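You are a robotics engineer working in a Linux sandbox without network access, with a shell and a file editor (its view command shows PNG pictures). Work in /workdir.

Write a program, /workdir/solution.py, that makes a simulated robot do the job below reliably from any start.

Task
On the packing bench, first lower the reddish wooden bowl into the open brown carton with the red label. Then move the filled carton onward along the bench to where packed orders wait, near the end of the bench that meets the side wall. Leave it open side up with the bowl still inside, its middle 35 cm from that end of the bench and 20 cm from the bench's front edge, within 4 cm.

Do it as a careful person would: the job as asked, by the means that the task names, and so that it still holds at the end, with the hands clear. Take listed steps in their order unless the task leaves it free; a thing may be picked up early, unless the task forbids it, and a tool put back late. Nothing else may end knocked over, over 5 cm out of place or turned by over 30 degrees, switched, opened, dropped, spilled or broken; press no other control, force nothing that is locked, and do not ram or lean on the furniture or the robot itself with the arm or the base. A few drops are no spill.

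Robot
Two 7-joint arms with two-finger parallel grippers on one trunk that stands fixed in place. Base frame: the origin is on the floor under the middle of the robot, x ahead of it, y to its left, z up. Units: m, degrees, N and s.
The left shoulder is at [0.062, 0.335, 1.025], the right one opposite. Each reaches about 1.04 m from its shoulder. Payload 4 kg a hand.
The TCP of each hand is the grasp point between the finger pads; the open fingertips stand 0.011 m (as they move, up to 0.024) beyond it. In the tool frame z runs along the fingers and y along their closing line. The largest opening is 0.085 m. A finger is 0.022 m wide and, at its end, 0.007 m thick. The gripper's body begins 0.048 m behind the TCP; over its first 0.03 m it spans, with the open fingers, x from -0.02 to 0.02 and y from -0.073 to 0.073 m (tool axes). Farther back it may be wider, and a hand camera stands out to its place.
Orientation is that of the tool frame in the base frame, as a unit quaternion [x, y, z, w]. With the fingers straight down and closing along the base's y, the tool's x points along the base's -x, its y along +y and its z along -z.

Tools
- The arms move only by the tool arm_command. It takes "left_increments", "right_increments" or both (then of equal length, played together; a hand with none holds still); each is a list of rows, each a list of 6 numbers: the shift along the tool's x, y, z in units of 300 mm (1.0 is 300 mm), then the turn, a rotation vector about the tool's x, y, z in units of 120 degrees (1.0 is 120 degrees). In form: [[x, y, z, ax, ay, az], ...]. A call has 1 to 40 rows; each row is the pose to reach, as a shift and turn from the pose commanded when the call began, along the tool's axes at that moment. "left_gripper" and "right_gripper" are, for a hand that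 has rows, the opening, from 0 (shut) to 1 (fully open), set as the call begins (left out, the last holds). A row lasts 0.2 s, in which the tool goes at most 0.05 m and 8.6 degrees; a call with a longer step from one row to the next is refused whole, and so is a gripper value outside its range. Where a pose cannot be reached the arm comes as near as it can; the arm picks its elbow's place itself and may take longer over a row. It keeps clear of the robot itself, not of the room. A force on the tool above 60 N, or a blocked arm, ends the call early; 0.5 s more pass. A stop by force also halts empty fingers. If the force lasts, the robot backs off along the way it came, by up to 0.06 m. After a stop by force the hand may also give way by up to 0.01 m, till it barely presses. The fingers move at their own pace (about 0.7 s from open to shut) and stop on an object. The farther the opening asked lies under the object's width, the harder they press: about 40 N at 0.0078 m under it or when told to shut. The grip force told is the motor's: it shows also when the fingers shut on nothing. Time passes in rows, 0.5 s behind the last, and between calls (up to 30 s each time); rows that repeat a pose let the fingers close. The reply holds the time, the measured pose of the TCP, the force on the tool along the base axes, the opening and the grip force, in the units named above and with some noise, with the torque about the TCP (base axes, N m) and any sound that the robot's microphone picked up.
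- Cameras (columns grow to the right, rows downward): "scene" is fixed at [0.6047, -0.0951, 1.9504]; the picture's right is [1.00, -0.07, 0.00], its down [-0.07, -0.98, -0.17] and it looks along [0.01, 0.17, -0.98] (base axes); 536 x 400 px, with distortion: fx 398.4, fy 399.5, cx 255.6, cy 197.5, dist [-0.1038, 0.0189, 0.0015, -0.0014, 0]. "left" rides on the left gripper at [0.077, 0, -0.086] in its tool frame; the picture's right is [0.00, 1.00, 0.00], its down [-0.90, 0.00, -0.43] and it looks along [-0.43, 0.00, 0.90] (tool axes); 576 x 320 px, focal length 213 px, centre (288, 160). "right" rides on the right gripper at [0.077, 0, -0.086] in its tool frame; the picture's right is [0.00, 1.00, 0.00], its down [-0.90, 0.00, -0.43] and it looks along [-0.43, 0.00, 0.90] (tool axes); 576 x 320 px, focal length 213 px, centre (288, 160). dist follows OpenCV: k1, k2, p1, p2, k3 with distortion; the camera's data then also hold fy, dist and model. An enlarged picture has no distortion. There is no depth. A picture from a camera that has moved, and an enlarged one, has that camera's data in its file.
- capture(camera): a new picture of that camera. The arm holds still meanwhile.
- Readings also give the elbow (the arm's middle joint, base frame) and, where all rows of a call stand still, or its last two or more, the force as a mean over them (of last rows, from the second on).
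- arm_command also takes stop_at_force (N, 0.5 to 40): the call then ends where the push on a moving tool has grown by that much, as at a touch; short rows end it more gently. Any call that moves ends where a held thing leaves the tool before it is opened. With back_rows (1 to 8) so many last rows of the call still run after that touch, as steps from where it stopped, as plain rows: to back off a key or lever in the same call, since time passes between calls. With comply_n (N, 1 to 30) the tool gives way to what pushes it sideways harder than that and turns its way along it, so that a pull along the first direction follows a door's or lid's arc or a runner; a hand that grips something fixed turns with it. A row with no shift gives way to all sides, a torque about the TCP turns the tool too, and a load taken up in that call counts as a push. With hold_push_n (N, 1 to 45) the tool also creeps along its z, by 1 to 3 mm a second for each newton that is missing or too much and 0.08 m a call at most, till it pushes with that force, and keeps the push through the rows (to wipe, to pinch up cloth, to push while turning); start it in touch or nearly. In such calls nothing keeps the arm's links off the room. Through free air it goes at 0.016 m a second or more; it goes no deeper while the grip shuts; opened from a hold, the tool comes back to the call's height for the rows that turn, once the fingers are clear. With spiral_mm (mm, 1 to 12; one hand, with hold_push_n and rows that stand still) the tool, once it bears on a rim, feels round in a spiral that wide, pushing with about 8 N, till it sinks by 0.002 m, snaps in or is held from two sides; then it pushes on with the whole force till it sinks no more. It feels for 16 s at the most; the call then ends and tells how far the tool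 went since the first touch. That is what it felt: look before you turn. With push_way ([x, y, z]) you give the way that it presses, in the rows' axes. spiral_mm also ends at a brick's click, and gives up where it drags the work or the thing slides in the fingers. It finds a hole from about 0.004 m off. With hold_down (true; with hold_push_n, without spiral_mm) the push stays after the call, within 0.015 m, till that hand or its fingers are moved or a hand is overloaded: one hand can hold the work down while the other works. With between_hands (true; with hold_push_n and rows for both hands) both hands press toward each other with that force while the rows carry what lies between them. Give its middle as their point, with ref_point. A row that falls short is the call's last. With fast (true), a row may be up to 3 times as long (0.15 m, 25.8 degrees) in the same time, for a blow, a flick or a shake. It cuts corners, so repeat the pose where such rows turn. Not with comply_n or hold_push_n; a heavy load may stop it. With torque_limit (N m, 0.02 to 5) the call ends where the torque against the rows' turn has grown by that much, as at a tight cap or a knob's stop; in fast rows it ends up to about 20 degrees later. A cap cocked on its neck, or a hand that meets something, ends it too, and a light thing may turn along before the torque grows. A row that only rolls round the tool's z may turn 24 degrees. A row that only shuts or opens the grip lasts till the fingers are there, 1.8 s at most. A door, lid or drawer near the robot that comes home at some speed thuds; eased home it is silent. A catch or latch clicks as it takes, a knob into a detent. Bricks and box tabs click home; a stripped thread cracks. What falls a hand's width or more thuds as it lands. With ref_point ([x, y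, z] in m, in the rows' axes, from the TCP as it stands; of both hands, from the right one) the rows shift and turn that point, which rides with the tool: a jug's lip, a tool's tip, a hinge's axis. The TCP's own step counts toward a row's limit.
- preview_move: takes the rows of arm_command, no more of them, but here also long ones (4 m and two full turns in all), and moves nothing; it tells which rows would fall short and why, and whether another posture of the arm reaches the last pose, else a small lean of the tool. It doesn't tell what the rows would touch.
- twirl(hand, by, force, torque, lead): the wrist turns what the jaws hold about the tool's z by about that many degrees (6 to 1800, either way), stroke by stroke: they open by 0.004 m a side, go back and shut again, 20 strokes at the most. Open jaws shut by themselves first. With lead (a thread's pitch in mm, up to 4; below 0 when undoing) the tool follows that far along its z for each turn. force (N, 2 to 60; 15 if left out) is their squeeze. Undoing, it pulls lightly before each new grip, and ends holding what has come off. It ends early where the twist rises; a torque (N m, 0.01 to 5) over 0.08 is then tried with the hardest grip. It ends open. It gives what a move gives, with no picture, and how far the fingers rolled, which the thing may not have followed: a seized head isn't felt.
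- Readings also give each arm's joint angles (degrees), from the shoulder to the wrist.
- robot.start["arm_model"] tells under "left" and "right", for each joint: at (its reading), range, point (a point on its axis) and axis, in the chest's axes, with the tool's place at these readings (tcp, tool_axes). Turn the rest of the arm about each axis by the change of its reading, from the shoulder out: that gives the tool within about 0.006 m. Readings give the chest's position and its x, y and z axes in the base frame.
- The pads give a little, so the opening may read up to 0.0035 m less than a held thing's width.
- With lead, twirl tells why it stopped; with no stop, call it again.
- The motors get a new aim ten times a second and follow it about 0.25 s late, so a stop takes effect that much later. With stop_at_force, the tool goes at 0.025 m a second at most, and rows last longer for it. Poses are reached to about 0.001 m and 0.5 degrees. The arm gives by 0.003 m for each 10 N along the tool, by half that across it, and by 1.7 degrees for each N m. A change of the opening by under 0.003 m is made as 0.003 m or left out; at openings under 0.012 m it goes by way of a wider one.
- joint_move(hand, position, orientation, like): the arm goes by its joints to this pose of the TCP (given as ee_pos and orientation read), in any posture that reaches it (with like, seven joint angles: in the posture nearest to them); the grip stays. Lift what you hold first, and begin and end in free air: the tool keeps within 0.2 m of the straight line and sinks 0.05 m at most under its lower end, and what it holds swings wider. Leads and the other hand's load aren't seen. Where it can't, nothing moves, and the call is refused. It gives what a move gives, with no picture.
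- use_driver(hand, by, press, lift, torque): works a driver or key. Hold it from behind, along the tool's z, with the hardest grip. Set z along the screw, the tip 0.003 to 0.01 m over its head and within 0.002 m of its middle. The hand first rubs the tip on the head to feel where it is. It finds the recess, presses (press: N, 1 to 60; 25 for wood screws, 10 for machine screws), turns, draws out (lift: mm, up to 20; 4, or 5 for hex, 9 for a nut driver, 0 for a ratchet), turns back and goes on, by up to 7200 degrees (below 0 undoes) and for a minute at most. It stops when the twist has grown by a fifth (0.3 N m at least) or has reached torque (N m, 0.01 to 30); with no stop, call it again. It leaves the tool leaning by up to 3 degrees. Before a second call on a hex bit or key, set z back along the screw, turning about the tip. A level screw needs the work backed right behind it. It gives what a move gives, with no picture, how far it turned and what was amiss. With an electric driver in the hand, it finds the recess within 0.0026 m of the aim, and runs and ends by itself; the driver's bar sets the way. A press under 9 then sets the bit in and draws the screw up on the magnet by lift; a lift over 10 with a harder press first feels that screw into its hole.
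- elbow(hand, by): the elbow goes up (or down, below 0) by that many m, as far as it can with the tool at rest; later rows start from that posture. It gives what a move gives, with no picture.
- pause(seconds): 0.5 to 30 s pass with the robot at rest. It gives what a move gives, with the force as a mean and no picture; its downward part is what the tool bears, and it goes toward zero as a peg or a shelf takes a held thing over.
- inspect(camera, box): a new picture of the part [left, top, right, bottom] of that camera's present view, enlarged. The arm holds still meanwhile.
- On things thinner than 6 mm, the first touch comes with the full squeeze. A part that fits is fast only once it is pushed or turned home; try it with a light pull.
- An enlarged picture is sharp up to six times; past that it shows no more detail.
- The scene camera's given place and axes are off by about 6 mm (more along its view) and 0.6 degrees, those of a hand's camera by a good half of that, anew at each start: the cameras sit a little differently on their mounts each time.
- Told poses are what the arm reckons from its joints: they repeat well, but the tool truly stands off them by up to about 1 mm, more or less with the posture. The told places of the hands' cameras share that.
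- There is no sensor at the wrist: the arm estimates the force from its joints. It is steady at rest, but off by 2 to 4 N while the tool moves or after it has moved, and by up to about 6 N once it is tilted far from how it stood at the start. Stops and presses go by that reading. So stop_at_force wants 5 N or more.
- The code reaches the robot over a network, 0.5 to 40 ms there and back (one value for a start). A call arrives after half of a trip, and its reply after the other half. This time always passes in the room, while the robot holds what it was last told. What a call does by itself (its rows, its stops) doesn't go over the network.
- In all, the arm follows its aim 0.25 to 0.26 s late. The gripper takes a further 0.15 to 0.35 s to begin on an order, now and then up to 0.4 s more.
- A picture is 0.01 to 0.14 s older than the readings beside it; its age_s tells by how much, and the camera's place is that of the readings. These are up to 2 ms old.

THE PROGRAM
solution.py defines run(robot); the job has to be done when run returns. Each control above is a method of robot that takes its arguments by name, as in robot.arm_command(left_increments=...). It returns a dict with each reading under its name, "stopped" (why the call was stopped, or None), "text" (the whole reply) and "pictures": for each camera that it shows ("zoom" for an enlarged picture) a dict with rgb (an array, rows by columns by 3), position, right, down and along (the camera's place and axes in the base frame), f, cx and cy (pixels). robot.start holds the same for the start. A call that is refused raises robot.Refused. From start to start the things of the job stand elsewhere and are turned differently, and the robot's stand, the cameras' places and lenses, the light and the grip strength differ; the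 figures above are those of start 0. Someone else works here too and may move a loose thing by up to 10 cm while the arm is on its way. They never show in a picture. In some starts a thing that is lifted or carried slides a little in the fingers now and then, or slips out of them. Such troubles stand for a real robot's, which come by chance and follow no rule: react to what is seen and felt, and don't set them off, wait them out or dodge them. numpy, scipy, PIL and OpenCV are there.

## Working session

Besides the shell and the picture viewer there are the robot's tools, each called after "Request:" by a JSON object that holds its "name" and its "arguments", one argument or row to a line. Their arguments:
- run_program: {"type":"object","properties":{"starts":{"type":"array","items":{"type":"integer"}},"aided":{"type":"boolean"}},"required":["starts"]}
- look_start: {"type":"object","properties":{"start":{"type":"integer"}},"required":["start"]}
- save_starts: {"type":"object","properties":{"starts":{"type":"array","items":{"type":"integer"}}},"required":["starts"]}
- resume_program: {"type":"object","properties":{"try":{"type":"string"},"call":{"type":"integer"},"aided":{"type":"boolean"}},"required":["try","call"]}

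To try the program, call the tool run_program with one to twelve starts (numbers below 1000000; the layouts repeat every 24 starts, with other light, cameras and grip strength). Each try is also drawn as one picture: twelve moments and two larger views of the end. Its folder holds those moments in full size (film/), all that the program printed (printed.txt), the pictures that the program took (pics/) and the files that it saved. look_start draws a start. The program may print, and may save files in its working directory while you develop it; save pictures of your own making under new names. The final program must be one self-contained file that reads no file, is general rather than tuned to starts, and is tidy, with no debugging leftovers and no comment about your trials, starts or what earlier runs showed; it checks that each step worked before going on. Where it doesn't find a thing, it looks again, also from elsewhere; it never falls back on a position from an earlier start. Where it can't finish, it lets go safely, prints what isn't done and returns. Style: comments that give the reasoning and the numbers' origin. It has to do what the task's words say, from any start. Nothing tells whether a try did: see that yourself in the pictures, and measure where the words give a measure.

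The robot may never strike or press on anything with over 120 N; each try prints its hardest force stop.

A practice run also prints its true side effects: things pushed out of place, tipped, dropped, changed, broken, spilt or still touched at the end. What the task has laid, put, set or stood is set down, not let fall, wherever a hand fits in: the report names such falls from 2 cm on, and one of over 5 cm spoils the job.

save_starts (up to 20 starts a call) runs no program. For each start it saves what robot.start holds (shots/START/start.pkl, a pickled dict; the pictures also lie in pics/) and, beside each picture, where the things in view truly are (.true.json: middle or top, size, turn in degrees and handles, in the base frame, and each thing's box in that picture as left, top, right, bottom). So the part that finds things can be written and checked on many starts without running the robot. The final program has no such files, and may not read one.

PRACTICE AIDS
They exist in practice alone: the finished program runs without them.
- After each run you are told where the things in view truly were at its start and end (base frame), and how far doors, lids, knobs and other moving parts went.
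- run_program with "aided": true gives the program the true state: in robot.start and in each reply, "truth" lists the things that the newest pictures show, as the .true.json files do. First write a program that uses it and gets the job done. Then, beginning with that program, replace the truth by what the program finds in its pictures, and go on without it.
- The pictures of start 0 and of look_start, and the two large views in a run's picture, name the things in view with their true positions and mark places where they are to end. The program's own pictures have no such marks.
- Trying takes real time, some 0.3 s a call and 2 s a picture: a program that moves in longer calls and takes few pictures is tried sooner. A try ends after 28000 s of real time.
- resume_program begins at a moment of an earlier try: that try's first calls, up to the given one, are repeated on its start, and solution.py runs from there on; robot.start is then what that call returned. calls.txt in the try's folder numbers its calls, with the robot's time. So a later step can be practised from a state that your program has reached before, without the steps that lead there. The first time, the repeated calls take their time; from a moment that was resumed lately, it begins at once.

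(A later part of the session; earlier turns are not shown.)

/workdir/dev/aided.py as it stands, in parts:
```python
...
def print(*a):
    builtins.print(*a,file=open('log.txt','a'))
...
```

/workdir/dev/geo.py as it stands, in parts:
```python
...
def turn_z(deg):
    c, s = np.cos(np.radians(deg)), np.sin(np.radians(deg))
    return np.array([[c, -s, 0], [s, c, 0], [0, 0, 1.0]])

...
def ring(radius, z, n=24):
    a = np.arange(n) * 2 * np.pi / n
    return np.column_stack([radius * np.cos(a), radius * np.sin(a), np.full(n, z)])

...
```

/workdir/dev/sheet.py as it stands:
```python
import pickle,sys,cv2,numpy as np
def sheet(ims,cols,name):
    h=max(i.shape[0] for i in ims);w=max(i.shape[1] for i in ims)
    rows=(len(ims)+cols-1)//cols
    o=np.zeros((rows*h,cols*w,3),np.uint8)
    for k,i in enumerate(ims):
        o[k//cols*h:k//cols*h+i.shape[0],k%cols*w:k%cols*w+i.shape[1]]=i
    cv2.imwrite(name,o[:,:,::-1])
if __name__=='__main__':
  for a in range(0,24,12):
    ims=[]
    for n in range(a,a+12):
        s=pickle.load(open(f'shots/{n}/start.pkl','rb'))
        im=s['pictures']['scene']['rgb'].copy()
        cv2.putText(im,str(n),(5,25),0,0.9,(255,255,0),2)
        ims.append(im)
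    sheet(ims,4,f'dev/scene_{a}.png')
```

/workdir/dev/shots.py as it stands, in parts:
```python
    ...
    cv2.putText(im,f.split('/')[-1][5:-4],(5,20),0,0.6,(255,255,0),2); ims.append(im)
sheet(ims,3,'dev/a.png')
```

```bash
cd /workdir; for n in 14 17 23; do echo == $n; sed -E 's/err \[[^]]*\]//; s/\[(-?[0-9.]+, ){6}-?[0-9.]+\]//' runs/010_start$n/log.txt | sed -n '7,20p' | tr -s ' ' | cut -c1-250; done; for n in 18 24; do echo == $n; grep -E "^shot" runs/010_start$n/log.txt | sed -n 2,6p | cut -c1-150; done; grep -hE "^move" runs/009_*/printed.txt | grep -v None | sed -E 's/.*err \[[^]]*\]//' | cut -c1-100 | head -3
```

```text
== 14
move left [ 0.7071 -0.1157 0.9721 -30. 21. 44. ] None [3.8, 0.3, 3.9] [-0.08, 0.94, -0.24] 0.0452 0.0
shot hover left {'bowl': ([0.801, -0.067, 0.904], 160.0, 0), 'carton': ([0.907, 0.271, 0.935], -123.0, 0)}
move left [ 0.7582 -0.1244 0.9251 -30. 21. 44. ] None [1.2, 0.1, 1.8] [-0.17, 0.29, -0.11] 0.0452 0.0
fingers 0 None [2.5, 0.3, 3.3] [-0.03, 0.19, -0.18] 0.0095 29.7
shot gripped left {'bowl': ([0.8, -0.068, 0.904], 161.0, 1), 'carton': ([0.907, 0.271, 0.935], -123.0, 0)}
move left [ 0.7582 -0.1244 1.0651 -30. 21. 44. ] stopped in row 6 (left hand): the held thing left the tool; the commanded pose is now the measured one [2.1, -0.9, 2.5] [-0.06, 0.49, -0.08] 0.0 24.4
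shot lifted left {'bowl': ([0.801, -0.065, 0.904], 159.0, 0), 'carton': ([0.907, 0.271, 0.935], -123.0, 0)}
move left [ 0.9027 0.2393 1.0994 -12. 0. 44. ] None [0.3, 1.3, 3.2] [-0.24, 0.37, -0.27] 0.0 24.8
shot above left {'bowl': ([0.801, -0.065, 0.904], 159.0, 0), 'carton': ([0.907, 0.271, 0.935], -123.0, 0)}
shot above scene {'bowl': ([0.801, -0.065, 0.904], 159.0, 0), 'carton': ([0.907, 0.271, 0.935], -123.0, 0)}
move left [ 0.9083 0.2389 0.9594 -12. 0. 44. ] stopped in row 15 (left hand): the force on the tool changed by as much as was asked; the commanded pose now lies on the row's line, as far along as the tool got [2.9, -0.7, 2.4] [-0.02, 0.43, -0.12] 0.0
shot down left {'bowl': ([0.801, -0.065, 0.904], 159.0, 0), 'carton': ([0.99, 0.274, 0.935], -122.0, 0)}
fingers 0.024 None [1.5, 0.5, 4.1] [-0.04, 0.43, -0.17] 0.0241 0.2
shot released left {'bowl': ([0.801, -0.065, 0.904], 159.0, 0), 'carton': ([0.983, 0.273, 0.935], -121.0, 0)}
== 17
move left [ 0.7306 -0.0843 0.9889 -70. 21. 20. ] None [-0.4, 0.3, 0.7] [-0.26, -0.15, 0.04] 0.0452 0.2
shot hover left {'bowl': ([0.83, -0.078, 0.904], -19.0, 0), 'carton': ([0.735, 0.216, 0.935], 112.0, 0)}
move left [ 0.7609 -0.0988 0.9275 -70. 21. 20. ] None [-0.2, 0.2, 0.4] [-0.27, 0.1, 0.07] 0.0452 0.1
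fingers 0 None [-0.1, 0.0, 0.1] [-0.25, 0.11, 0.07] 0.0 23.9
shot gripped left {'bowl': ([0.83, -0.078, 0.904], -19.0, 0), 'carton': ([0.735, 0.216, 0.935], 112.0, 0)}
move left [ 0.7201 -0.0725 1.0675 -70. 21. 20. ] None [-0.8, 0.1, 0.8] [-0.38, -0.13, 0.05] 0.0 23.8
shot lifted left {'bowl': ([0.83, -0.078, 0.904], -19.0, 0), 'carton': ([0.735, 0.216, 0.935], 112.0, 0)}
move left [ 0.7282 0.1699 1.0915 6. 7. 20. ] None [-1.6, -1.8, -1.2] [0.05, -0.52, 0.08] 0.0 24.4
shot above left {'bowl': ([0.83, -0.078, 0.904], -19.0, 0), 'carton': ([0.735, 0.216, 0.935], 112.0, 0)}
shot above scene {'bowl': ([0.83, -0.078, 0.904], -19.0, 0), 'carton': ([0.735, 0.216, 0.935], 112.0, 0)}
move left [ 0.7288 0.1697 0.9515 6. 7. 20. ] None [-0.9, -1.9, 0.0] [0.15, -0.18, 0.12] 0.0 23.5
shot down left {'bowl': ([0.83, -0.078, 0.904], -19.0, 0), 'carton': ([0.735, 0.216, 0.935], 112.0, 0)}
fingers 0.024 None [-1.2, -1.8, 0.2] [0.14, -0.18, 0.16] 0.0239 0.0
shot released left {'bowl': ([0.83, -0.078, 0.904], -19.0, 0), 'carton': ([0.735, 0.216, 0.935], 112.0, 0)}
== 23
move left [ 0.691 0.076 0.9889 -10. -21. 20. ] None [1.1, 0.2, 0.0] [-0.05, 0.02, 0.18] 0.0452 0.0
shot hover left {'bowl': ([0.702, -0.023, 0.904], 165.0, 0), 'carton': ([0.744, 0.342, 0.935], -24.0, 0)}
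move left [ 0.7105 0.0487 0.9275 -10. -21. 20. ] None [-0.6, -0.1, 0.9] [0.34, 0.02, 0.28] 0.0452 0.0
fingers 0 None [0.4, -0.5, 0.1] [0.22, 0.01, 0.17] 0.0075 23.3
shot gripped left {'bowl': ([0.703, -0.022, 0.904], 166.0, 0), 'carton': ([0.744, 0.342, 0.935], -24.0, 0)}
move left [ 0.7105 0.0487 1.0675 -10. -21. 20. ] stopped in row 7 (left hand): the held thing left the tool; the commanded pose is now the measured one [1.8, 1.2, -0.4] [-0.06, 0.24, -0.1] 0.0 18.6
shot lifted left {'bowl': ([0.694, 0.013, 0.907], -178.0, 3), 'carton': ([0.744, 0.342, 0.935], -24.0, 0)}
move left [ 0.7331 0.388 1.0915 30. -7. 20. ] None [-0.2, -1.0, 0.5] [0.2, 0.08, 0.1] 0.0 17.8
shot above left {'bowl': ([0.694, 0.015, 0.904], -178.0, 0), 'carton': ([0.744, 0.342, 0.935], -24.0, 0)}
shot above scene {'bowl': ([0.694, 0.015, 0.904], -178.0, 0), 'carton': ([0.744, 0.342, 0.935], -24.0, 0)}
move left [ 0.7331 0.388 0.9515 30. -7. 20. ] None [-0.3, -1.7, 2.0] [0.42, 0.21, 0.2] 0.0 18.8
shot down left {'bowl': ([0.694, 0.015, 0.904], -178.0, 0), 'carton': ([0.744, 0.342, 0.935], -24.0, 0)}
fingers 0.024 None [1.2, -0.3, 1.8] [0.35, 0.36, 0.2] 0.0239 0.0
shot released left {'bowl': ([0.694, 0.015, 0.904], -178.0, 0), 'carton': ([0.744, 0.342, 0.935], -24.0, 0)}
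== 18
shot high left {'bowl': ([0.698, -0.032, 0.904], 99.0, 0), 'carton': ([0.859, 0.271, 0.935], 29.0, 0)}
shot hover left {'bowl': ([0.727, -0.089, 0.904], 99.0, 0), 'carton': ([0.859, 0.271, 0.935], 29.0, 0)}
shot high left {'bowl': ([0.743, -0.12, 0.904], 99.0, 0), 'carton': ([0.859, 0.271, 0.935], 29.0, 0)}
shot hover left {'bowl': ([0.743, -0.12, 0.904], 99.0, 0), 'carton': ([0.859, 0.271, 0.935], 29.0, 0)}
shot high left {'bowl': ([0.743, -0.12, 0.904], 99.0, 0), 'carton': ([0.859, 0.271, 0.935], 29.0, 0)}
== 24
shot high left {'bowl': ([0.879, -0.013, 0.904], 164.0, 0), 'carton': ([0.708, 0.275, 0.935], -95.0, 0)}
shot hover left {'bowl': ([0.868, 0.01, 0.904], 164.0, 0), 'carton': ([0.708, 0.275, 0.935], -95.0, 0)}
shot high left {'bowl': ([0.844, 0.058, 0.904], 165.0, 0), 'carton': ([0.708, 0.275, 0.935], -95.0, 0)}
shot hover left {'bowl': ([0.844, 0.058, 0.904], 165.0, 0), 'carton': ([0.708, 0.275, 0.935], -95.0, 0)}
shot high left {'bowl': ([0.844, 0.058, 0.904], 165.0, 0), 'carton': ([0.708, 0.275, 0.935], -95.0, 0)}
 stopped in row 15 (left hand): the force on the tool changed by as much as was asked; the commanded
 stopped in row 15 (left hand): the force on the tool changed by as much as was asked; the commanded
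 stopped in row 14 (left hand): the force on the tool changed by as much as was asked; the commanded
```

```bash
cd /workdir; cat > dev/pick.py <<'E'
import sys,glob,pickle,cv2,numpy as np
sys.path.insert(0,'dev')
from sheet import sheet
ims=[]
for pat in sys.argv[3:]:
  for f in sorted(glob.glob(pat)):
    d=pickle.load(open(f,'rb')); im=d['pic']['rgb'].copy()
    if im.shape[0]>320: im=cv2.resize(im,None,fx=0.8,fy=0.8)
    im=cv2.resize(im,None,fx=float(sys.argv[2]),fy=float(sys.argv[2]),interpolation=cv2.INTER_CUBIC)
    cv2.putText(im,f[5:-4].replace('shot_',''),(5,20),0,0.6,(255,255,0),2); ims.append(im)
sheet(ims,int(sys.argv[1]),'dev/a.png')
E
python3 dev/pick.py 2 1.4 'runs/010_start17/shot_0[234]*' 'runs/010_start14/shot_0[357]*'
```

```text
(no output)
```

View /workdir/dev/a.png

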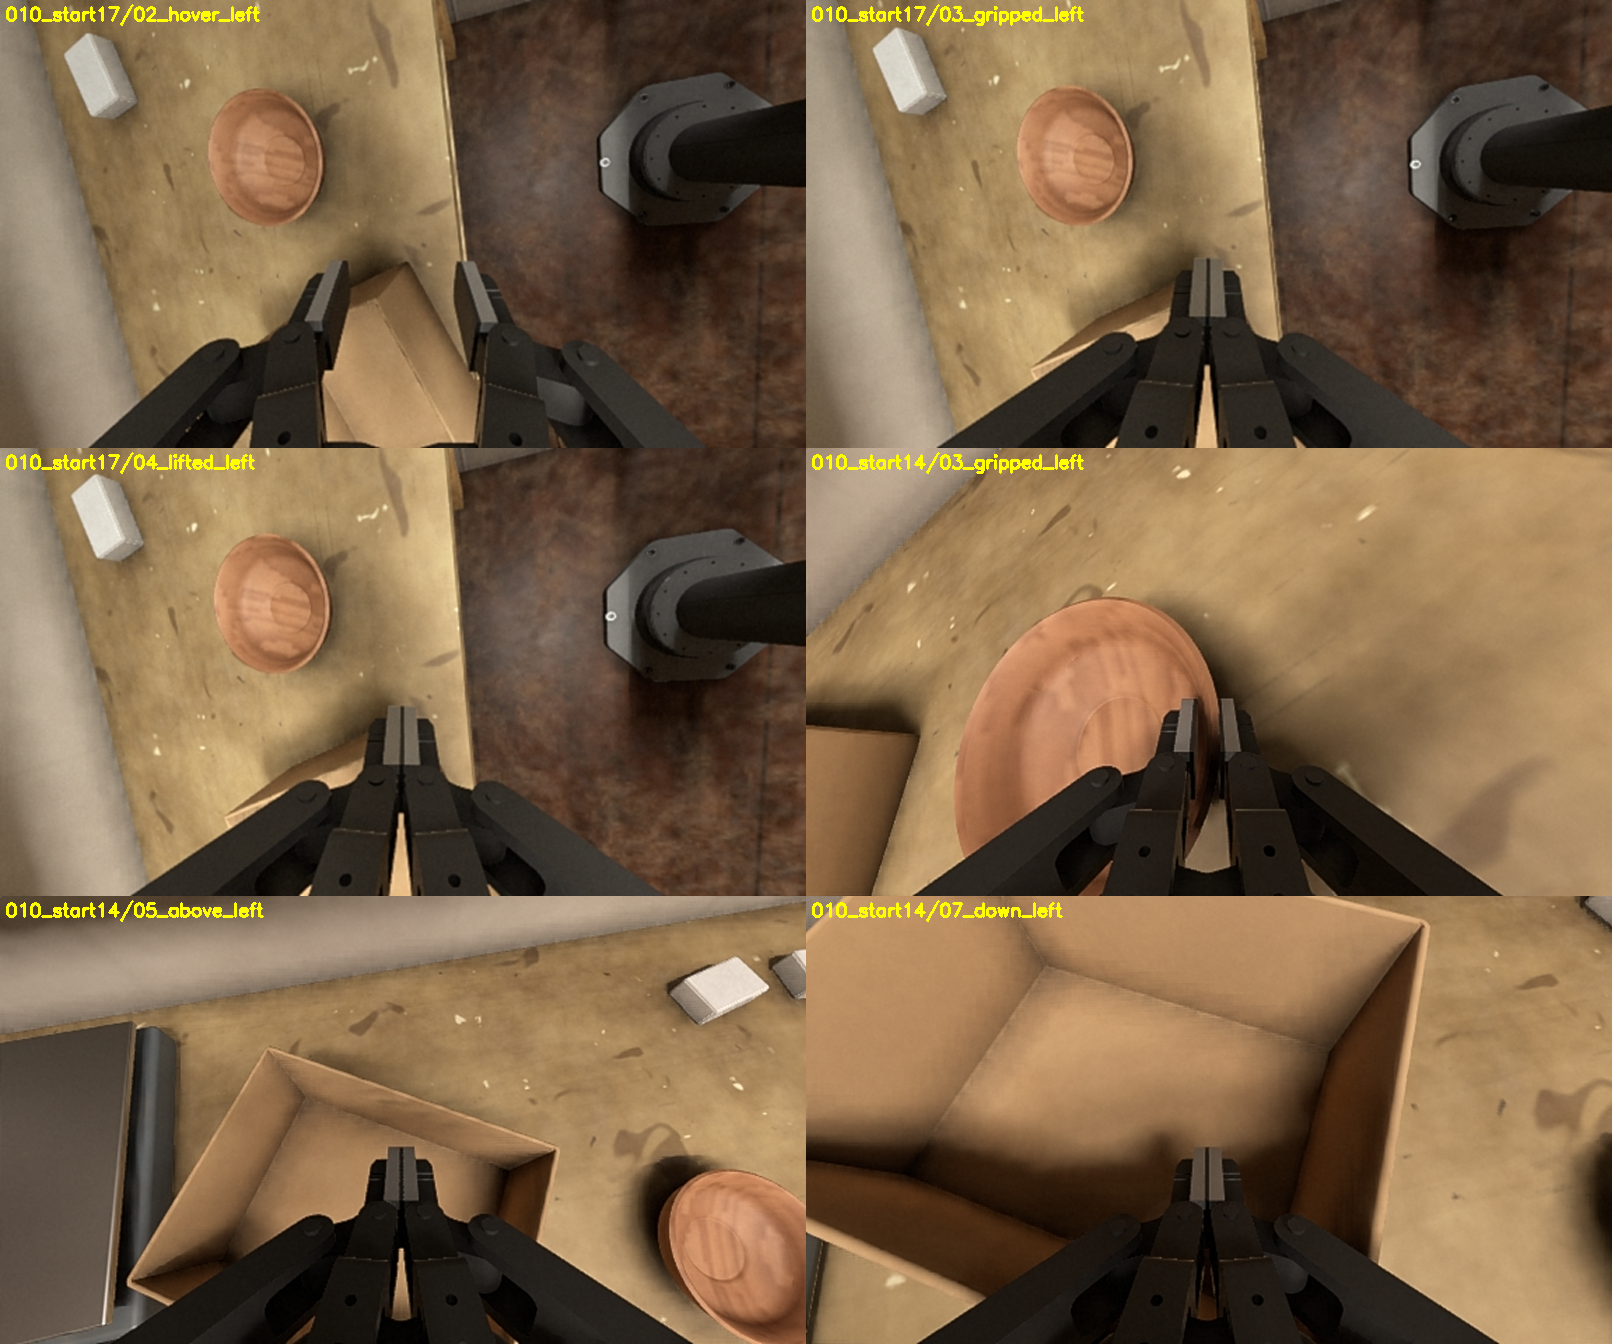

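```bash
cd /workdir; grep ^move runs/010_start17/log.txt | tr -s ' ' | cut -c1-190; grep ^move runs/010_start23/log.txt | tr -s ' ' | cut -c1-220 | tail -5;  python3 - <<'E'
import glob,re,numpy as np
for f in sorted(glob.glob('runs/009*/printed.txt')+glob.glob('runs/010*/log.txt')):
    for k,l in enumerate(open(f)):
        m=re.match(r'move (\w+) \[(.*?)\] err \[(.*?)\] (.{4})',l)
        if m:
            e=np.array(m[3].split(),float)
            if m[4]=='None' and (np.linalg.norm(e[:3])>0.004 or abs(e[3:]).max()>1.5): print(f,k,' '.join(l.split())[:170])
E
```

```text
move right [ 0.67 -0.27 1.15 0. 0. 17. ] err [-0.0001 -0.0009 0.0003 -0.1927 0.2606 0.0214] None [22.6, 32.3, 37.1, 49.6, -21.1, 86.0, 5.1] [-2.3, 1.0, 0.0] [-0.27, -0.12, -0.03] 0.0851 0.3
move right [ 0.4 -0.33 1.17 0. 0. 20. ] err [-0.0005 0. 0.0001 0.0924 -0.1332 0.5071] None [44.5, -15.1, 31.1, 98.0, 12.8, 75.2, -13.9] [-0.2, 0.3, 0.3] [0.14, 0.25, 0.03] 0.0851 0.1
move left [ 0.7085 -0.0699 1.0889 -70. 21. 20. ] err [ -0.0851 0.0856 0.0254 -29.6299 -5.533 -5.2594] None [175.3, -52.9, 90.0, 53.1, 58.9, 90.0, 47.2] [-1.1, -0.1, -0.2] [-0.15, -0.13, 0.18
move left [ 0.7306 -0.0843 0.9889 -70. 21. 20. ] err [ -0.1035 0.0987 0.1222 -28.55 -5.3853 -4.7171] None [175.2, -53.1, 90.3, 53.5, 59.0, 89.1, 46.2] [-0.4, 0.3, 0.7] [-0.26, -0.15, 0.04] 0
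move left [ 0.7609 -0.0988 0.9275 -70. 21. 20. ] err [ -0.1304 0.1107 0.1797 -27.6873 -5.0153 -4.7859] None [175.5, -53.3, 90.8, 53.7, 59.5, 88.3, 45.4] [-0.2, 0.2, 0.4] [-0.27, 0.1, 0.07] 0
move left [ 0.7201 -0.0725 1.0675 -70. 21. 20. ] err [ -0.0874 0.0839 0.0396 -27.121 -4.902 -4.3886] None [175.3, -53.4, 90.7, 53.9, 59.6, 87.8, 44.9] [-0.8, 0.1, 0.8] [-0.38, -0.13, 0.05] 0
move left [ 0.7282 0.1699 1.0915 6. 7. 20. ] err [ -0.0271 -0.0439 0.0052 -29.5707 2.4141 -1.1907] None [175.4, -53.4, 96.9, 49.2, 73.1, 94.4, -19.5] [-1.6, -1.8, -1.2] [0.05, -0.52, 0.08] 0
move left [ 0.7288 0.1697 0.9515 6. 7. 20. ] err [ 0.0008 0.0001 0.0003 0.0123 -0.1483 0.3429] None [172.3, -61.6, 106.3, 61.3, 78.2, 84.7, -55.3] [-0.9, -1.9, 0.0] [0.15, -0.18, 0.12] 0.0 2
move left [ 0.7282 0.1699 1.0915 6. 7. 20. ] err [ 0.0003 0.0006 -0.0552 0.1287 -0.0348 0.0163] None [175.5, -62.3, 90.5, 49.2, 88.5, 100.1, -47.9] [0.1, -1.2, -0.4] [-0.1, -0.21, 0.02] 0.02
move left [ 0.636 0.2327 1.1495 -9.5862 0. 25. ] err [ 0.0001 -0.0001 -0.0008 0.2291 0.1962 0.0166] None [150.8, -53.5, 69.5, 70.8, 76.5, 99.4, -40.9] [-1.6, -1.9, -0.5] [-0.1, -0.41, 0.1] 0
move left [ 0.5973 0.2984 1.036 22. 0. 42. ] err [ 0.0002 -0. -0. -0.0465 -0.4179 0.0694] None [141.8, -52.7, 79.1, 110.9, 93.3, 91.0, -98.2] [-2.9, -1.6, -0.1] [0.0, -0.6, 0.01] 0.0502 0.0
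move left [ 0.6407 0.3159 0.984 22. 0. 42. ] err [-0.0002 0.0009 0.0009 -0.0468 0.2083 0.0819] None [142.9, -59.2, 86.2, 109.4, 101.7, 87.4, -97.0] [-0.1, -1.7, 0.0] [0.01, -0.09, 0.18] 0.05
move left [ 0.7648 -0.079 0.984 7. 0. 42. ] err [-0.0599 0.1768 0.0009 8.9391 0.158 0.0141] None [175.5, -64.4, 94.4, 82.2, 106.0, 91.4, -92.2] [-1.8, 0.2, 4.9] [-0.03, -0.33, 0.13] 0.0042 2
move left [ 0.7183 -0.0848 1.036 7. 0. 42. ] err [-0.0135 0.1818 -0.0513 8.4924 0.0309 -0.5184] None [175.4, -65.6, 92.3, 82.0, 107.0, 92.7, -91.2] [-0.7, -2.4, 0.6] [0.08, -0.25, 0.11] 0.03
move left [ 0.6513 0.0534 1.1454 -25.0685 0. 35. ] err [ 0.0006 -0.0001 -0.0008 -0.1125 0.1043 0.1752] None [167.6, -57.4, 70.6, 71.9, 86.7, 89.9, -40.8] [-0.4, -2.1, 0.3] [0.1, -0.1, 0.21] 
move left [ 0.45 0.25 1.18 -20. 0. 25. ] err [-0.0018 0.0001 0. 0.0764 0.1085 0.3162] None [126.6, -45.9, 47.2, 94.6, 55.8, 99.0, -46.5] [-0.5, -1.8, 0.0] [0.07, -0.11, 0.28] 0.0851 0.0
move left [ 0.7473 0.4478 0.9823 -24. 0. 30. ] err [-0.0001 -0.0002 0.0003 0.3207 -0.1361 -0.1388] None [134.3, -51.0, 122.4, 68.0, 31.1, 53.0, 21.2] [0.6, -1.1, 1.6] [0.3, 0.2, 0.34] 0.0499 0.0
move left [ 0.7833 -0.0442 0.9823 -24. 0. 30. ] err [-0.0065 0.0856 0.0006 -0.1643 -0.1227 -0.1109] None [175.5, -67.9, 92.9, 55.0, 84.0, 73.6, -28.4] [1.7, -0.1, 0.0] [0.02, 0.15, 0.05] 0.0039 19.7
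move left [ 0.7513 -0.03 1.0429 -24. 0. 30. ] err [ 0.0249 0.0715 -0.0596 -0.05 -0.1285 0.0034] None [175.4, -67.8, 92.9, 55.2, 83.9, 73.6, -28.5] [1.6, -1.6, -0.2] [0.36, 0.3, 0.22] 0.04 0.0
move left [ 0.6409 0.0086 1.1454 -28.9523 0. 35. ] err [-0.0006 -0.0002 -0.0002 0.1585 0.0248 0.217 ] None [170.5, -50.9, 82.6, 69.7, 76.2, 80.6, -38.3] [1.6, -0.1, 0.3] [0.18, 0.14, -0.23] 0.0853 0.1
move left [ 0.45 0.25 1.18 -20. 0. 25. ] err [ 0.0004 0.0003 0. -0.3229 -0.033 0.3667] None [125.5, -45.2, 48.1, 94.3, 55.0, 97.6, -44.8] [2.5, -2.2, 0.3] [0.45, 0.28, 0.25] 0.0853 0.0
runs/009_start6/printed.txt 20 move left [ 0.6845 0.2779 1.0915 -72. 7. 20. ] err [ 0.0015 0.0001 -0.0038 -0.026 -0.6643 -0.1804] None [-5.9, 36.7, -4.4, 50.8, -15.0, 81.5, 76.5] [-2.6, 1.2, 1.0] [-0.2
runs/010_start13/log.txt 16 move left [ 0.849 0.3069 0.9609 6. 0. 32. ] err [ 0.0009 0.0035 0.0051 -0.2901 -0.4783 0.6387] None [17.9, 52.1, 37.8, 55.1, -35.0, 48.6, 9.4] [2.9, 2.6, 6.5] [-0.49, 0.5
runs/010_start13/log.txt 20 move left [ 0.8347 0.3079 1.1009 6. 0. 32. ] err [ 0.0012 -0.0034 -0.0054 0.1102 0.5457 -0.5847] None [15.4, 48.6, 40.2, 35.8, -29.8, 70.2, 1.3] [1.0, 0.9, 2.2] [-0.21, 0
runs/010_start15/log.txt 20 move left [ 0.7583 0.3333 1.0915 -18. 7. 20. ] err [ 0.0007 0.003 -0.0032 0.0478 -0.5489 -0.2233] None [21.8, 52.9, 81.1, 44.2, -66.2, 91.4, 42.7] [0.7, 0.0, 0.9] [-0.08,
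runs/010_start17/log.txt 4 move left [ 0.7085 -0.0699 1.0889 -70. 21. 20. ] err [ -0.0851 0.0856 0.0254 -29.6299 -5.533 -5.2594] None [175.3, -52.9, 90.0, 53.1, 58.9, 90.0, 47.2] [-1.1, -0.1, -0.2]
runs/010_start17/log.txt 6 move left [ 0.7306 -0.0843 0.9889 -70. 21. 20. ] err [ -0.1035 0.0987 0.1222 -28.55 -5.3853 -4.7171] None [175.2, -53.1, 90.3, 53.5, 59.0, 89.1, 46.2] [-0.4, 0.3, 0.7] [-
runs/010_start17/log.txt 8 move left [ 0.7609 -0.0988 0.9275 -70. 21. 20. ] err [ -0.1304 0.1107 0.1797 -27.6873 -5.0153 -4.7859] None [175.5, -53.3, 90.8, 53.7, 59.5, 88.3, 45.4] [-0.2, 0.2, 0.4] 
runs/010_start17/log.txt 11 move left [ 0.7201 -0.0725 1.0675 -70. 21. 20. ] err [ -0.0874 0.0839 0.0396 -27.121 -4.902 -4.3886] None [175.3, -53.4, 90.7, 53.9, 59.6, 87.8, 44.9] [-0.8, 0.1, 0.8] [-
runs/010_start17/log.txt 13 move left [ 0.7282 0.1699 1.0915 6. 7. 20. ] err [ -0.0271 -0.0439 0.0052 -29.5707 2.4141 -1.1907] None [175.4, -53.4, 96.9, 49.2, 73.1, 94.4, -19.5] [-1.6, -1.8, -1.2] [
runs/010_start17/log.txt 20 move left [ 0.7282 0.1699 1.0915 6. 7. 20. ] err [ 0.0003 0.0006 -0.0552 0.1287 -0.0348 0.0163] None [175.5, -62.3, 90.5, 49.2, 88.5, 100.1, -47.9] [0.1, -1.2, -0.4] [-0.
runs/010_start17/log.txt 29 move left [ 0.7648 -0.079 0.984 7. 0. 42. ] err [-0.0599 0.1768 0.0009 8.9391 0.158 0.0141] None [175.5, -64.4, 94.4, 82.2, 106.0, 91.4, -92.2] [-1.8, 0.2, 4.9] [-0.03, -
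runs/010_start17/log.txt 32 move left [ 0.7183 -0.0848 1.036 7. 0. 42. ] err [-0.0135 0.1818 -0.0513 8.4924 0.0309 -0.5184] None [175.4, -65.6, 92.3, 82.0, 107.0, 92.7, -91.2] [-0.7, -2.4, 0.6] [0.0
runs/010_start22/log.txt 16 move left [ 0.8014 0.2149 0.9515 -66. 7. 20. ] err [ 0.0014 -0.0002 0.004 -0.1052 0.913 0.0968] None [5.8, 56.2, 10.5, 36.8, -24.7, 72.7, 70.8] [-2.2, -0.4, 4.9] [0.25, -
runs/010_start23/log.txt 29 move left [ 0.7833 -0.0442 0.9823 -24. 0. 30. ] err [-0.0065 0.0856 0.0006 -0.1643 -0.1227 -0.1109] None [175.5, -67.9, 92.9, 55.0, 84.0, 73.6, -28.4] [1.7, -0.1, 0.0] [0
runs/010_start23/log.txt 32 move left [ 0.7513 -0.03 1.0429 -24. 0. 30. ] err [ 0.0249 0.0715 -0.0596 -0.05 -0.1285 0.0034] None [175.4, -67.8, 92.9, 55.2, 83.9, 73.6, -28.5] [1.6, -1.6, -0.2] [0.36
```

View /workdir/runs/010_start17/film.png

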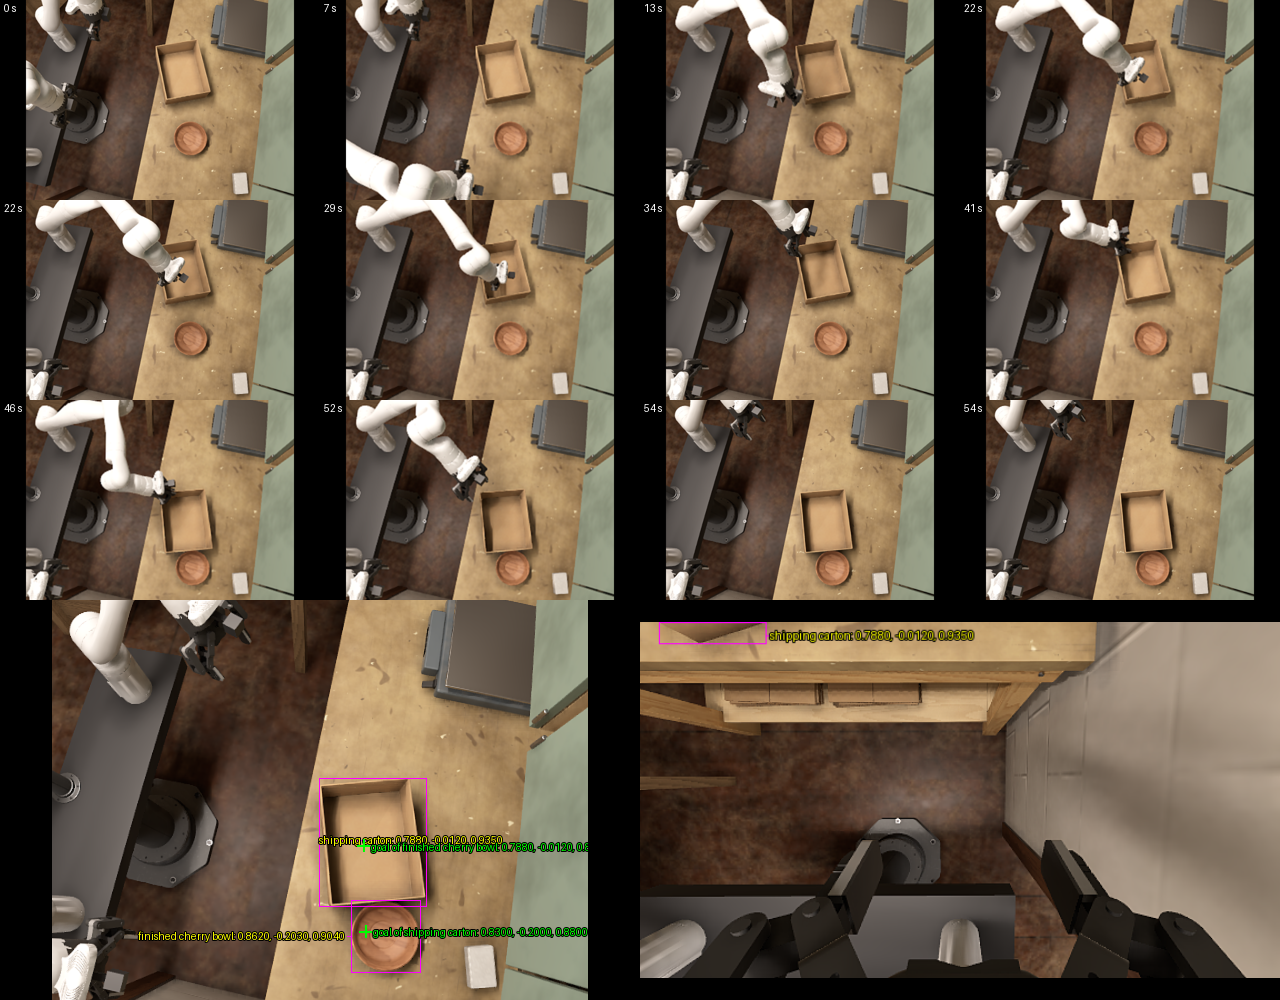

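```bash
cd /workdir; python3 -c "
import pickle,json
for n in range(0,40):
    s=pickle.load(open(f'shots/{n}/start.pkl','rb'))
    if n%2 or n in (14,): print(n,s['left_joint angles'],s['right_joint angles'],s['left_orientation'])
"; grep ^move runs/010_start23/log.txt | tr -s ' ' | sed -E 's/err \[[^]]*\]//' | cut -c1-130 | sed -n 3,5p
```

```text
1 [3.2, 6.1, -14.9, 75.4, 1.6, 98.7, 162.2] [26.2, 5.1, -6.7, 68.3, 0.6, 106.6, 147.3] [0.0, 1.0, 0.0, 0.0]
3 [61.6, -8.7, 31.1, 80.5, 4.7, 106.8, 150.6] [35.4, 9.3, -1.8, 71.5, 0.3, 99.2, 142.9] [0.0, 1.0, -0.001, 0.001]
5 [6.3, 6.7, -12.5, 74.7, 1.4, 98.7, 161.5] [35.6, 8.8, -1.1, 72.1, 0.2, 99.1, 143.4] [-0.001, 1.0, 0.0, 0.0]
7 [92.9, -10.2, 54.1, 73.3, 9.1, 112.4, 144.1] [35.9, 9.1, -0.9, 71.7, 0.2, 99.2, 143.2] [-0.002, 1.0, 0.001, 0.001]
9 [4.4, 0.6, -5.7, 81.1, 0.0, 98.2, 169.8] [37.9, 14.2, -4.0, 65.4, 1.0, 100.5, 138.3] [0.0, 1.0, 0.0, 0.001]
11 [29.8, 1.4, 1.7, 67.3, -0.1, 111.2, 151.9] [37.6, 10.2, 0.1, 70.3, 0.0, 99.4, 142.5] [0.001, 1.0, 0.0, 0.0]
13 [29.4, 1.4, -0.9, 80.4, 0.0, 98.2, 149.8] [36.4, 11.0, -2.4, 69.4, 0.5, 99.6, 141.3] [0.0, 1.0, 0.0, 0.0]
14 [-21.9, 8.8, -46.1, 75.0, 6.5, 98.8, 157.1] [38.5, 11.9, -0.6, 68.1, 0.1, 99.9, 141.0] [0.0, 1.0, 0.001, 0.001]
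15 [84.2, -12.7, 62.0, 86.2, 11.4, 99.6, 159.1] [40.9, 15.0, -0.7, 64.2, 0.2, 100.9, 138.5] [0.0, 1.0, 0.0, 0.001]
17 [132.0, -28.7, 76.1, 78.5, 29.1, 106.7, 131.3] [36.5, 11.3, -2.6, 69.1, 0.5, 99.7, 141.1] [0.0, 1.0, 0.0, 0.0]
19 [54.5, -4.2, 26.1, 79.8, 1.9, 104.0, 151.8] [34.3, 6.8, -0.5, 74.4, 0.0, 98.9, 145.1] [-0.001, 1.0, 0.0, 0.0]
21 [23.3, 1.6, -7.1, 80.2, 0.0, 98.2, 149.7] [35.0, 10.9, -3.0, 63.2, 0.6, 105.8, 142.3] [0.001, 1.0, -0.001, -0.001]
23 [132.7, -24.6, 82.8, 77.5, 25.2, 104.3, 136.0] [32.1, 25.7, -5.3, 48.5, 2.4, 105.9, 143.7] [0.0, 1.0, -0.001, 0.001]
25 [24.2, 0.5, -5.2, 81.3, 0.1, 98.2, 150.6] [36.9, 9.9, -0.6, 70.7, 0.1, 99.4, 142.6] [0.0, 1.0, 0.0, 0.0]
27 [7.6, -0.4, -1.1, 82.3, 0.0, 98.3, 171.2] [37.9, 14.2, -2.8, 59.2, 0.7, 106.6, 139.6] [0.0, 1.0, 0.0, -0.002]
29 [31.0, -0.1, 4.1, 69.3, -0.1, 110.8, 153.1] [37.8, 12.9, -1.4, 60.0, 0.4, 107.0, 141.0] [0.001, 1.0, -0.001, 0.0]
31 [-0.6, 4.9, -17.2, 76.8, 1.5, 98.4, 163.6] [37.1, 11.0, -1.4, 69.4, 0.3, 99.6, 141.6] [0.0, 1.0, 0.001, 0.0]
33 [43.0, -1.9, 16.3, 71.1, 0.6, 110.7, 153.5] [35.5, 9.6, -1.8, 71.1, 0.3, 99.3, 142.7] [0.0, 1.0, 0.0, 0.001]
35 [20.4, 2.5, -10.2, 72.8, 0.4, 104.7, 149.5] [33.5, 5.1, 0.2, 76.3, 0.0, 98.5, 146.6] [0.001, 1.0, 0.0, 0.0]
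37 [-29.1, 7.9, -51.6, 76.3, 6.2, 98.7, 158.8] [34.7, 7.8, -1.0, 73.3, 0.1, 98.9, 144.3] [0.001, 1.0, -0.001, 0.001]
39 [35.9, -2.1, 10.1, 70.9, 0.3, 111.1, 154.2] [40.7, 14.8, -0.8, 64.3, 0.2, 100.7, 138.6] [0.0, 1.0, -0.001, 0.0]
move left [ 0.691 0.076 1.0889 -10. -21. 20. ]  None [173.1, -40.3, 137.3, 56.1, 12.2, 66.5, -18.3] [1.7, 0.0, -0.2] [0.0, 0.49, 0
move left [ 0.691 0.076 0.9889 -10. -21. 20. ]  None [170.1, -43.8, 136.9, 70.7, 15.5, 50.2, -19.3] [1.1, 0.2, 0.0] [-0.05, 0.02, 
move left [ 0.7105 0.0487 0.9275 -10. -21. 20. ]  None [175.0, -50.4, 140.0, 68.6, 17.5, 45.7, -20.1] [-0.6, -0.1, 0.9] [0.34, 0.0
```

```bash
cd /workdir; cat > dev/data.py <<'E'
import glob,pickle,json,numpy as np
def starts():
    for d in sorted(glob.glob('shots/*'),key=lambda s:int(s.split('/')[1])):
        s=pickle.load(open(d+'/start.pkl','rb')); T={}
        for c in ['scene','left','right']:
            for t in json.load(open(f'{d}/pics/000_{c}.true.json'))['things']: T[t['name'].split()[-1]]=t
        yield d,dict(pic=s['pictures']['scene'],truth=T,state=s)
def shots(name,runs='0*'):
    for f in sorted(glob.glob(f'runs/{runs}/shot_*_{name}.pkl')):
        yield f,pickle.load(open(f,'rb'))
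E
cat > dev/see0.py <<'E'

def project(picture, points):
    """Pixels of base-frame points; far outside the picture for those that it cannot show."""
    d = points - picture["position"]
    depth = d @ picture["along"]
    u, v = (d @ picture[axis] / np.maximum(depth, 1e-3) for axis in ("right", "down"))
    r2 = np.minimum(u * u + v * v, 5.0)
    k1, k2, p1, p2, k3 = picture.get("dist", np.zeros(5))
    gain = 1 + r2 * (k1 + r2 * (k2 + r2 * k3))
    x = u * gain + 2 * p1 * u * v + p2 * (r2 + 2 * u * u)
    y = v * gain + 2 * p2 * u * v + p1 * (r2 + 2 * v * v)
    pixels = np.stack([picture["f"] * x + picture["cx"], picture.get("fy", picture["f"]) * y + picture["cy"]], -1) - 0.5
    return np.where(((depth > 0.01) & (r2 < (1.5 if k1 else 5.0)))[..., None], pixels, -1000.0)
E
cat > dev/t4.py <<'E'
import sys,cv2; sys.path.insert(0,'dev')
exec(open('dev/geo.py').read()+open('dev/see0.py').read())
from data import *
np.set_printoptions(precision=2,suppress=True,linewidth=200)
def col(p,P):
    u=project(p,P).round().astype(int); h,w=p['rgb'].shape[:2]
    ok=(u[:,0]>=0)&(u[:,0]<w)&(u[:,1]>=0)&(u[:,1]<h); u=u[ok]
    c=np.log(cv2.GaussianBlur(p['rgb'].astype(np.float32),(0,0),1)[u[:,1],u[:,0]]+4)
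    return np.column_stack([c[:,0]-c[:,1],c[:,1]-c[:,2],c[:,1]])
R=[]
for f,d in starts():
    T=d['truth'];p=d['pic'];b=np.array(T['bowl']['centre']);c=T['carton']
    B=col(p,ring(0.06,0.02,60)+b); N=col(p,ring(0.10,-0.024,60)+b)
    t=np.linspace(-1,1,20)[:,None]; o=np.ones((20,1))
    rim=np.vstack([np.hstack([t*.12,o*.09,o*.055]),np.hstack([t*.12,-o*.09,o*.055]),np.hstack([o*.12,t*.09,o*.055]),np.hstack([-o*.12,t*.09,o*.055])])
    C=col(p,rim@turn_z(c['yaw']).T+c['centre'])
    R.append([np.percentile(X,[10,50,90],axis=0) for X in (B,C,N)])
R=np.array(R)
for k,n in enumerate(['bowl','carton','bench']):
    print(n,'min',R[:,k,1].min(0),'med',np.median(R[:,k,1],0),'max',R[:,k,1].max(0),'| p10 min',R[:,k,0].min(0),'p90 max',R[:,k,2].max(0))
for k in (0,1): D=R[:,k,1]-R[:,2,1]; print('minus bench',D.min(0),D.max(0))
from sheet import sheet
ims=[]
for n in ['hover_left','above_left','look_left','look_scene']:
    L=list(shots(n))
    for f,d in (L[3],L[14]):
        c=np.log(cv2.GaussianBlur(d['pic']['rgb'].astype(np.float32),(0,0),0.8)+4)
        red=(c[...,0]-c[...,1])-0.5*(c[...,1]-c[...,2])
        ims+=[d['pic']['rgb'][:320],cv2.applyColorMap(np.clip((red+0.1)*600,0,255).astype(np.uint8),cv2.COLORMAP_TURBO)[:320,:,::-1]]
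sheet([cv2.resize(i,None,fx=.8,fy=.8) for i in ims],4,'dev/a.png')
E
python3 dev/t4.py
```

```text
bowl min [0.33 0.32 4.1 ] med [0.39 0.38 4.64] max [0.53 0.49 4.93] | p10 min [0.2  0.23 3.53] p90 max [0.63 0.61 5.02]
carton min [0.19 0.29 4.33] med [0.24 0.34 4.84] max [0.36 0.47 5.07] | p10 min [0.13 0.24 3.01] p90 max [0.6  0.94 5.18]
bench min [0.14 0.26 4.53] med [0.19 0.33 4.93] max [0.29 0.41 5.08] | p10 min [0.11 0.23 3.41] p90 max [0.43 0.51 5.18]
minus bench [ 0.15  0.01 -0.5 ] [ 0.26  0.11 -0.1 ]
minus bench [ 0.03 -0.02 -0.43] [0.1  0.1  0.11]
```

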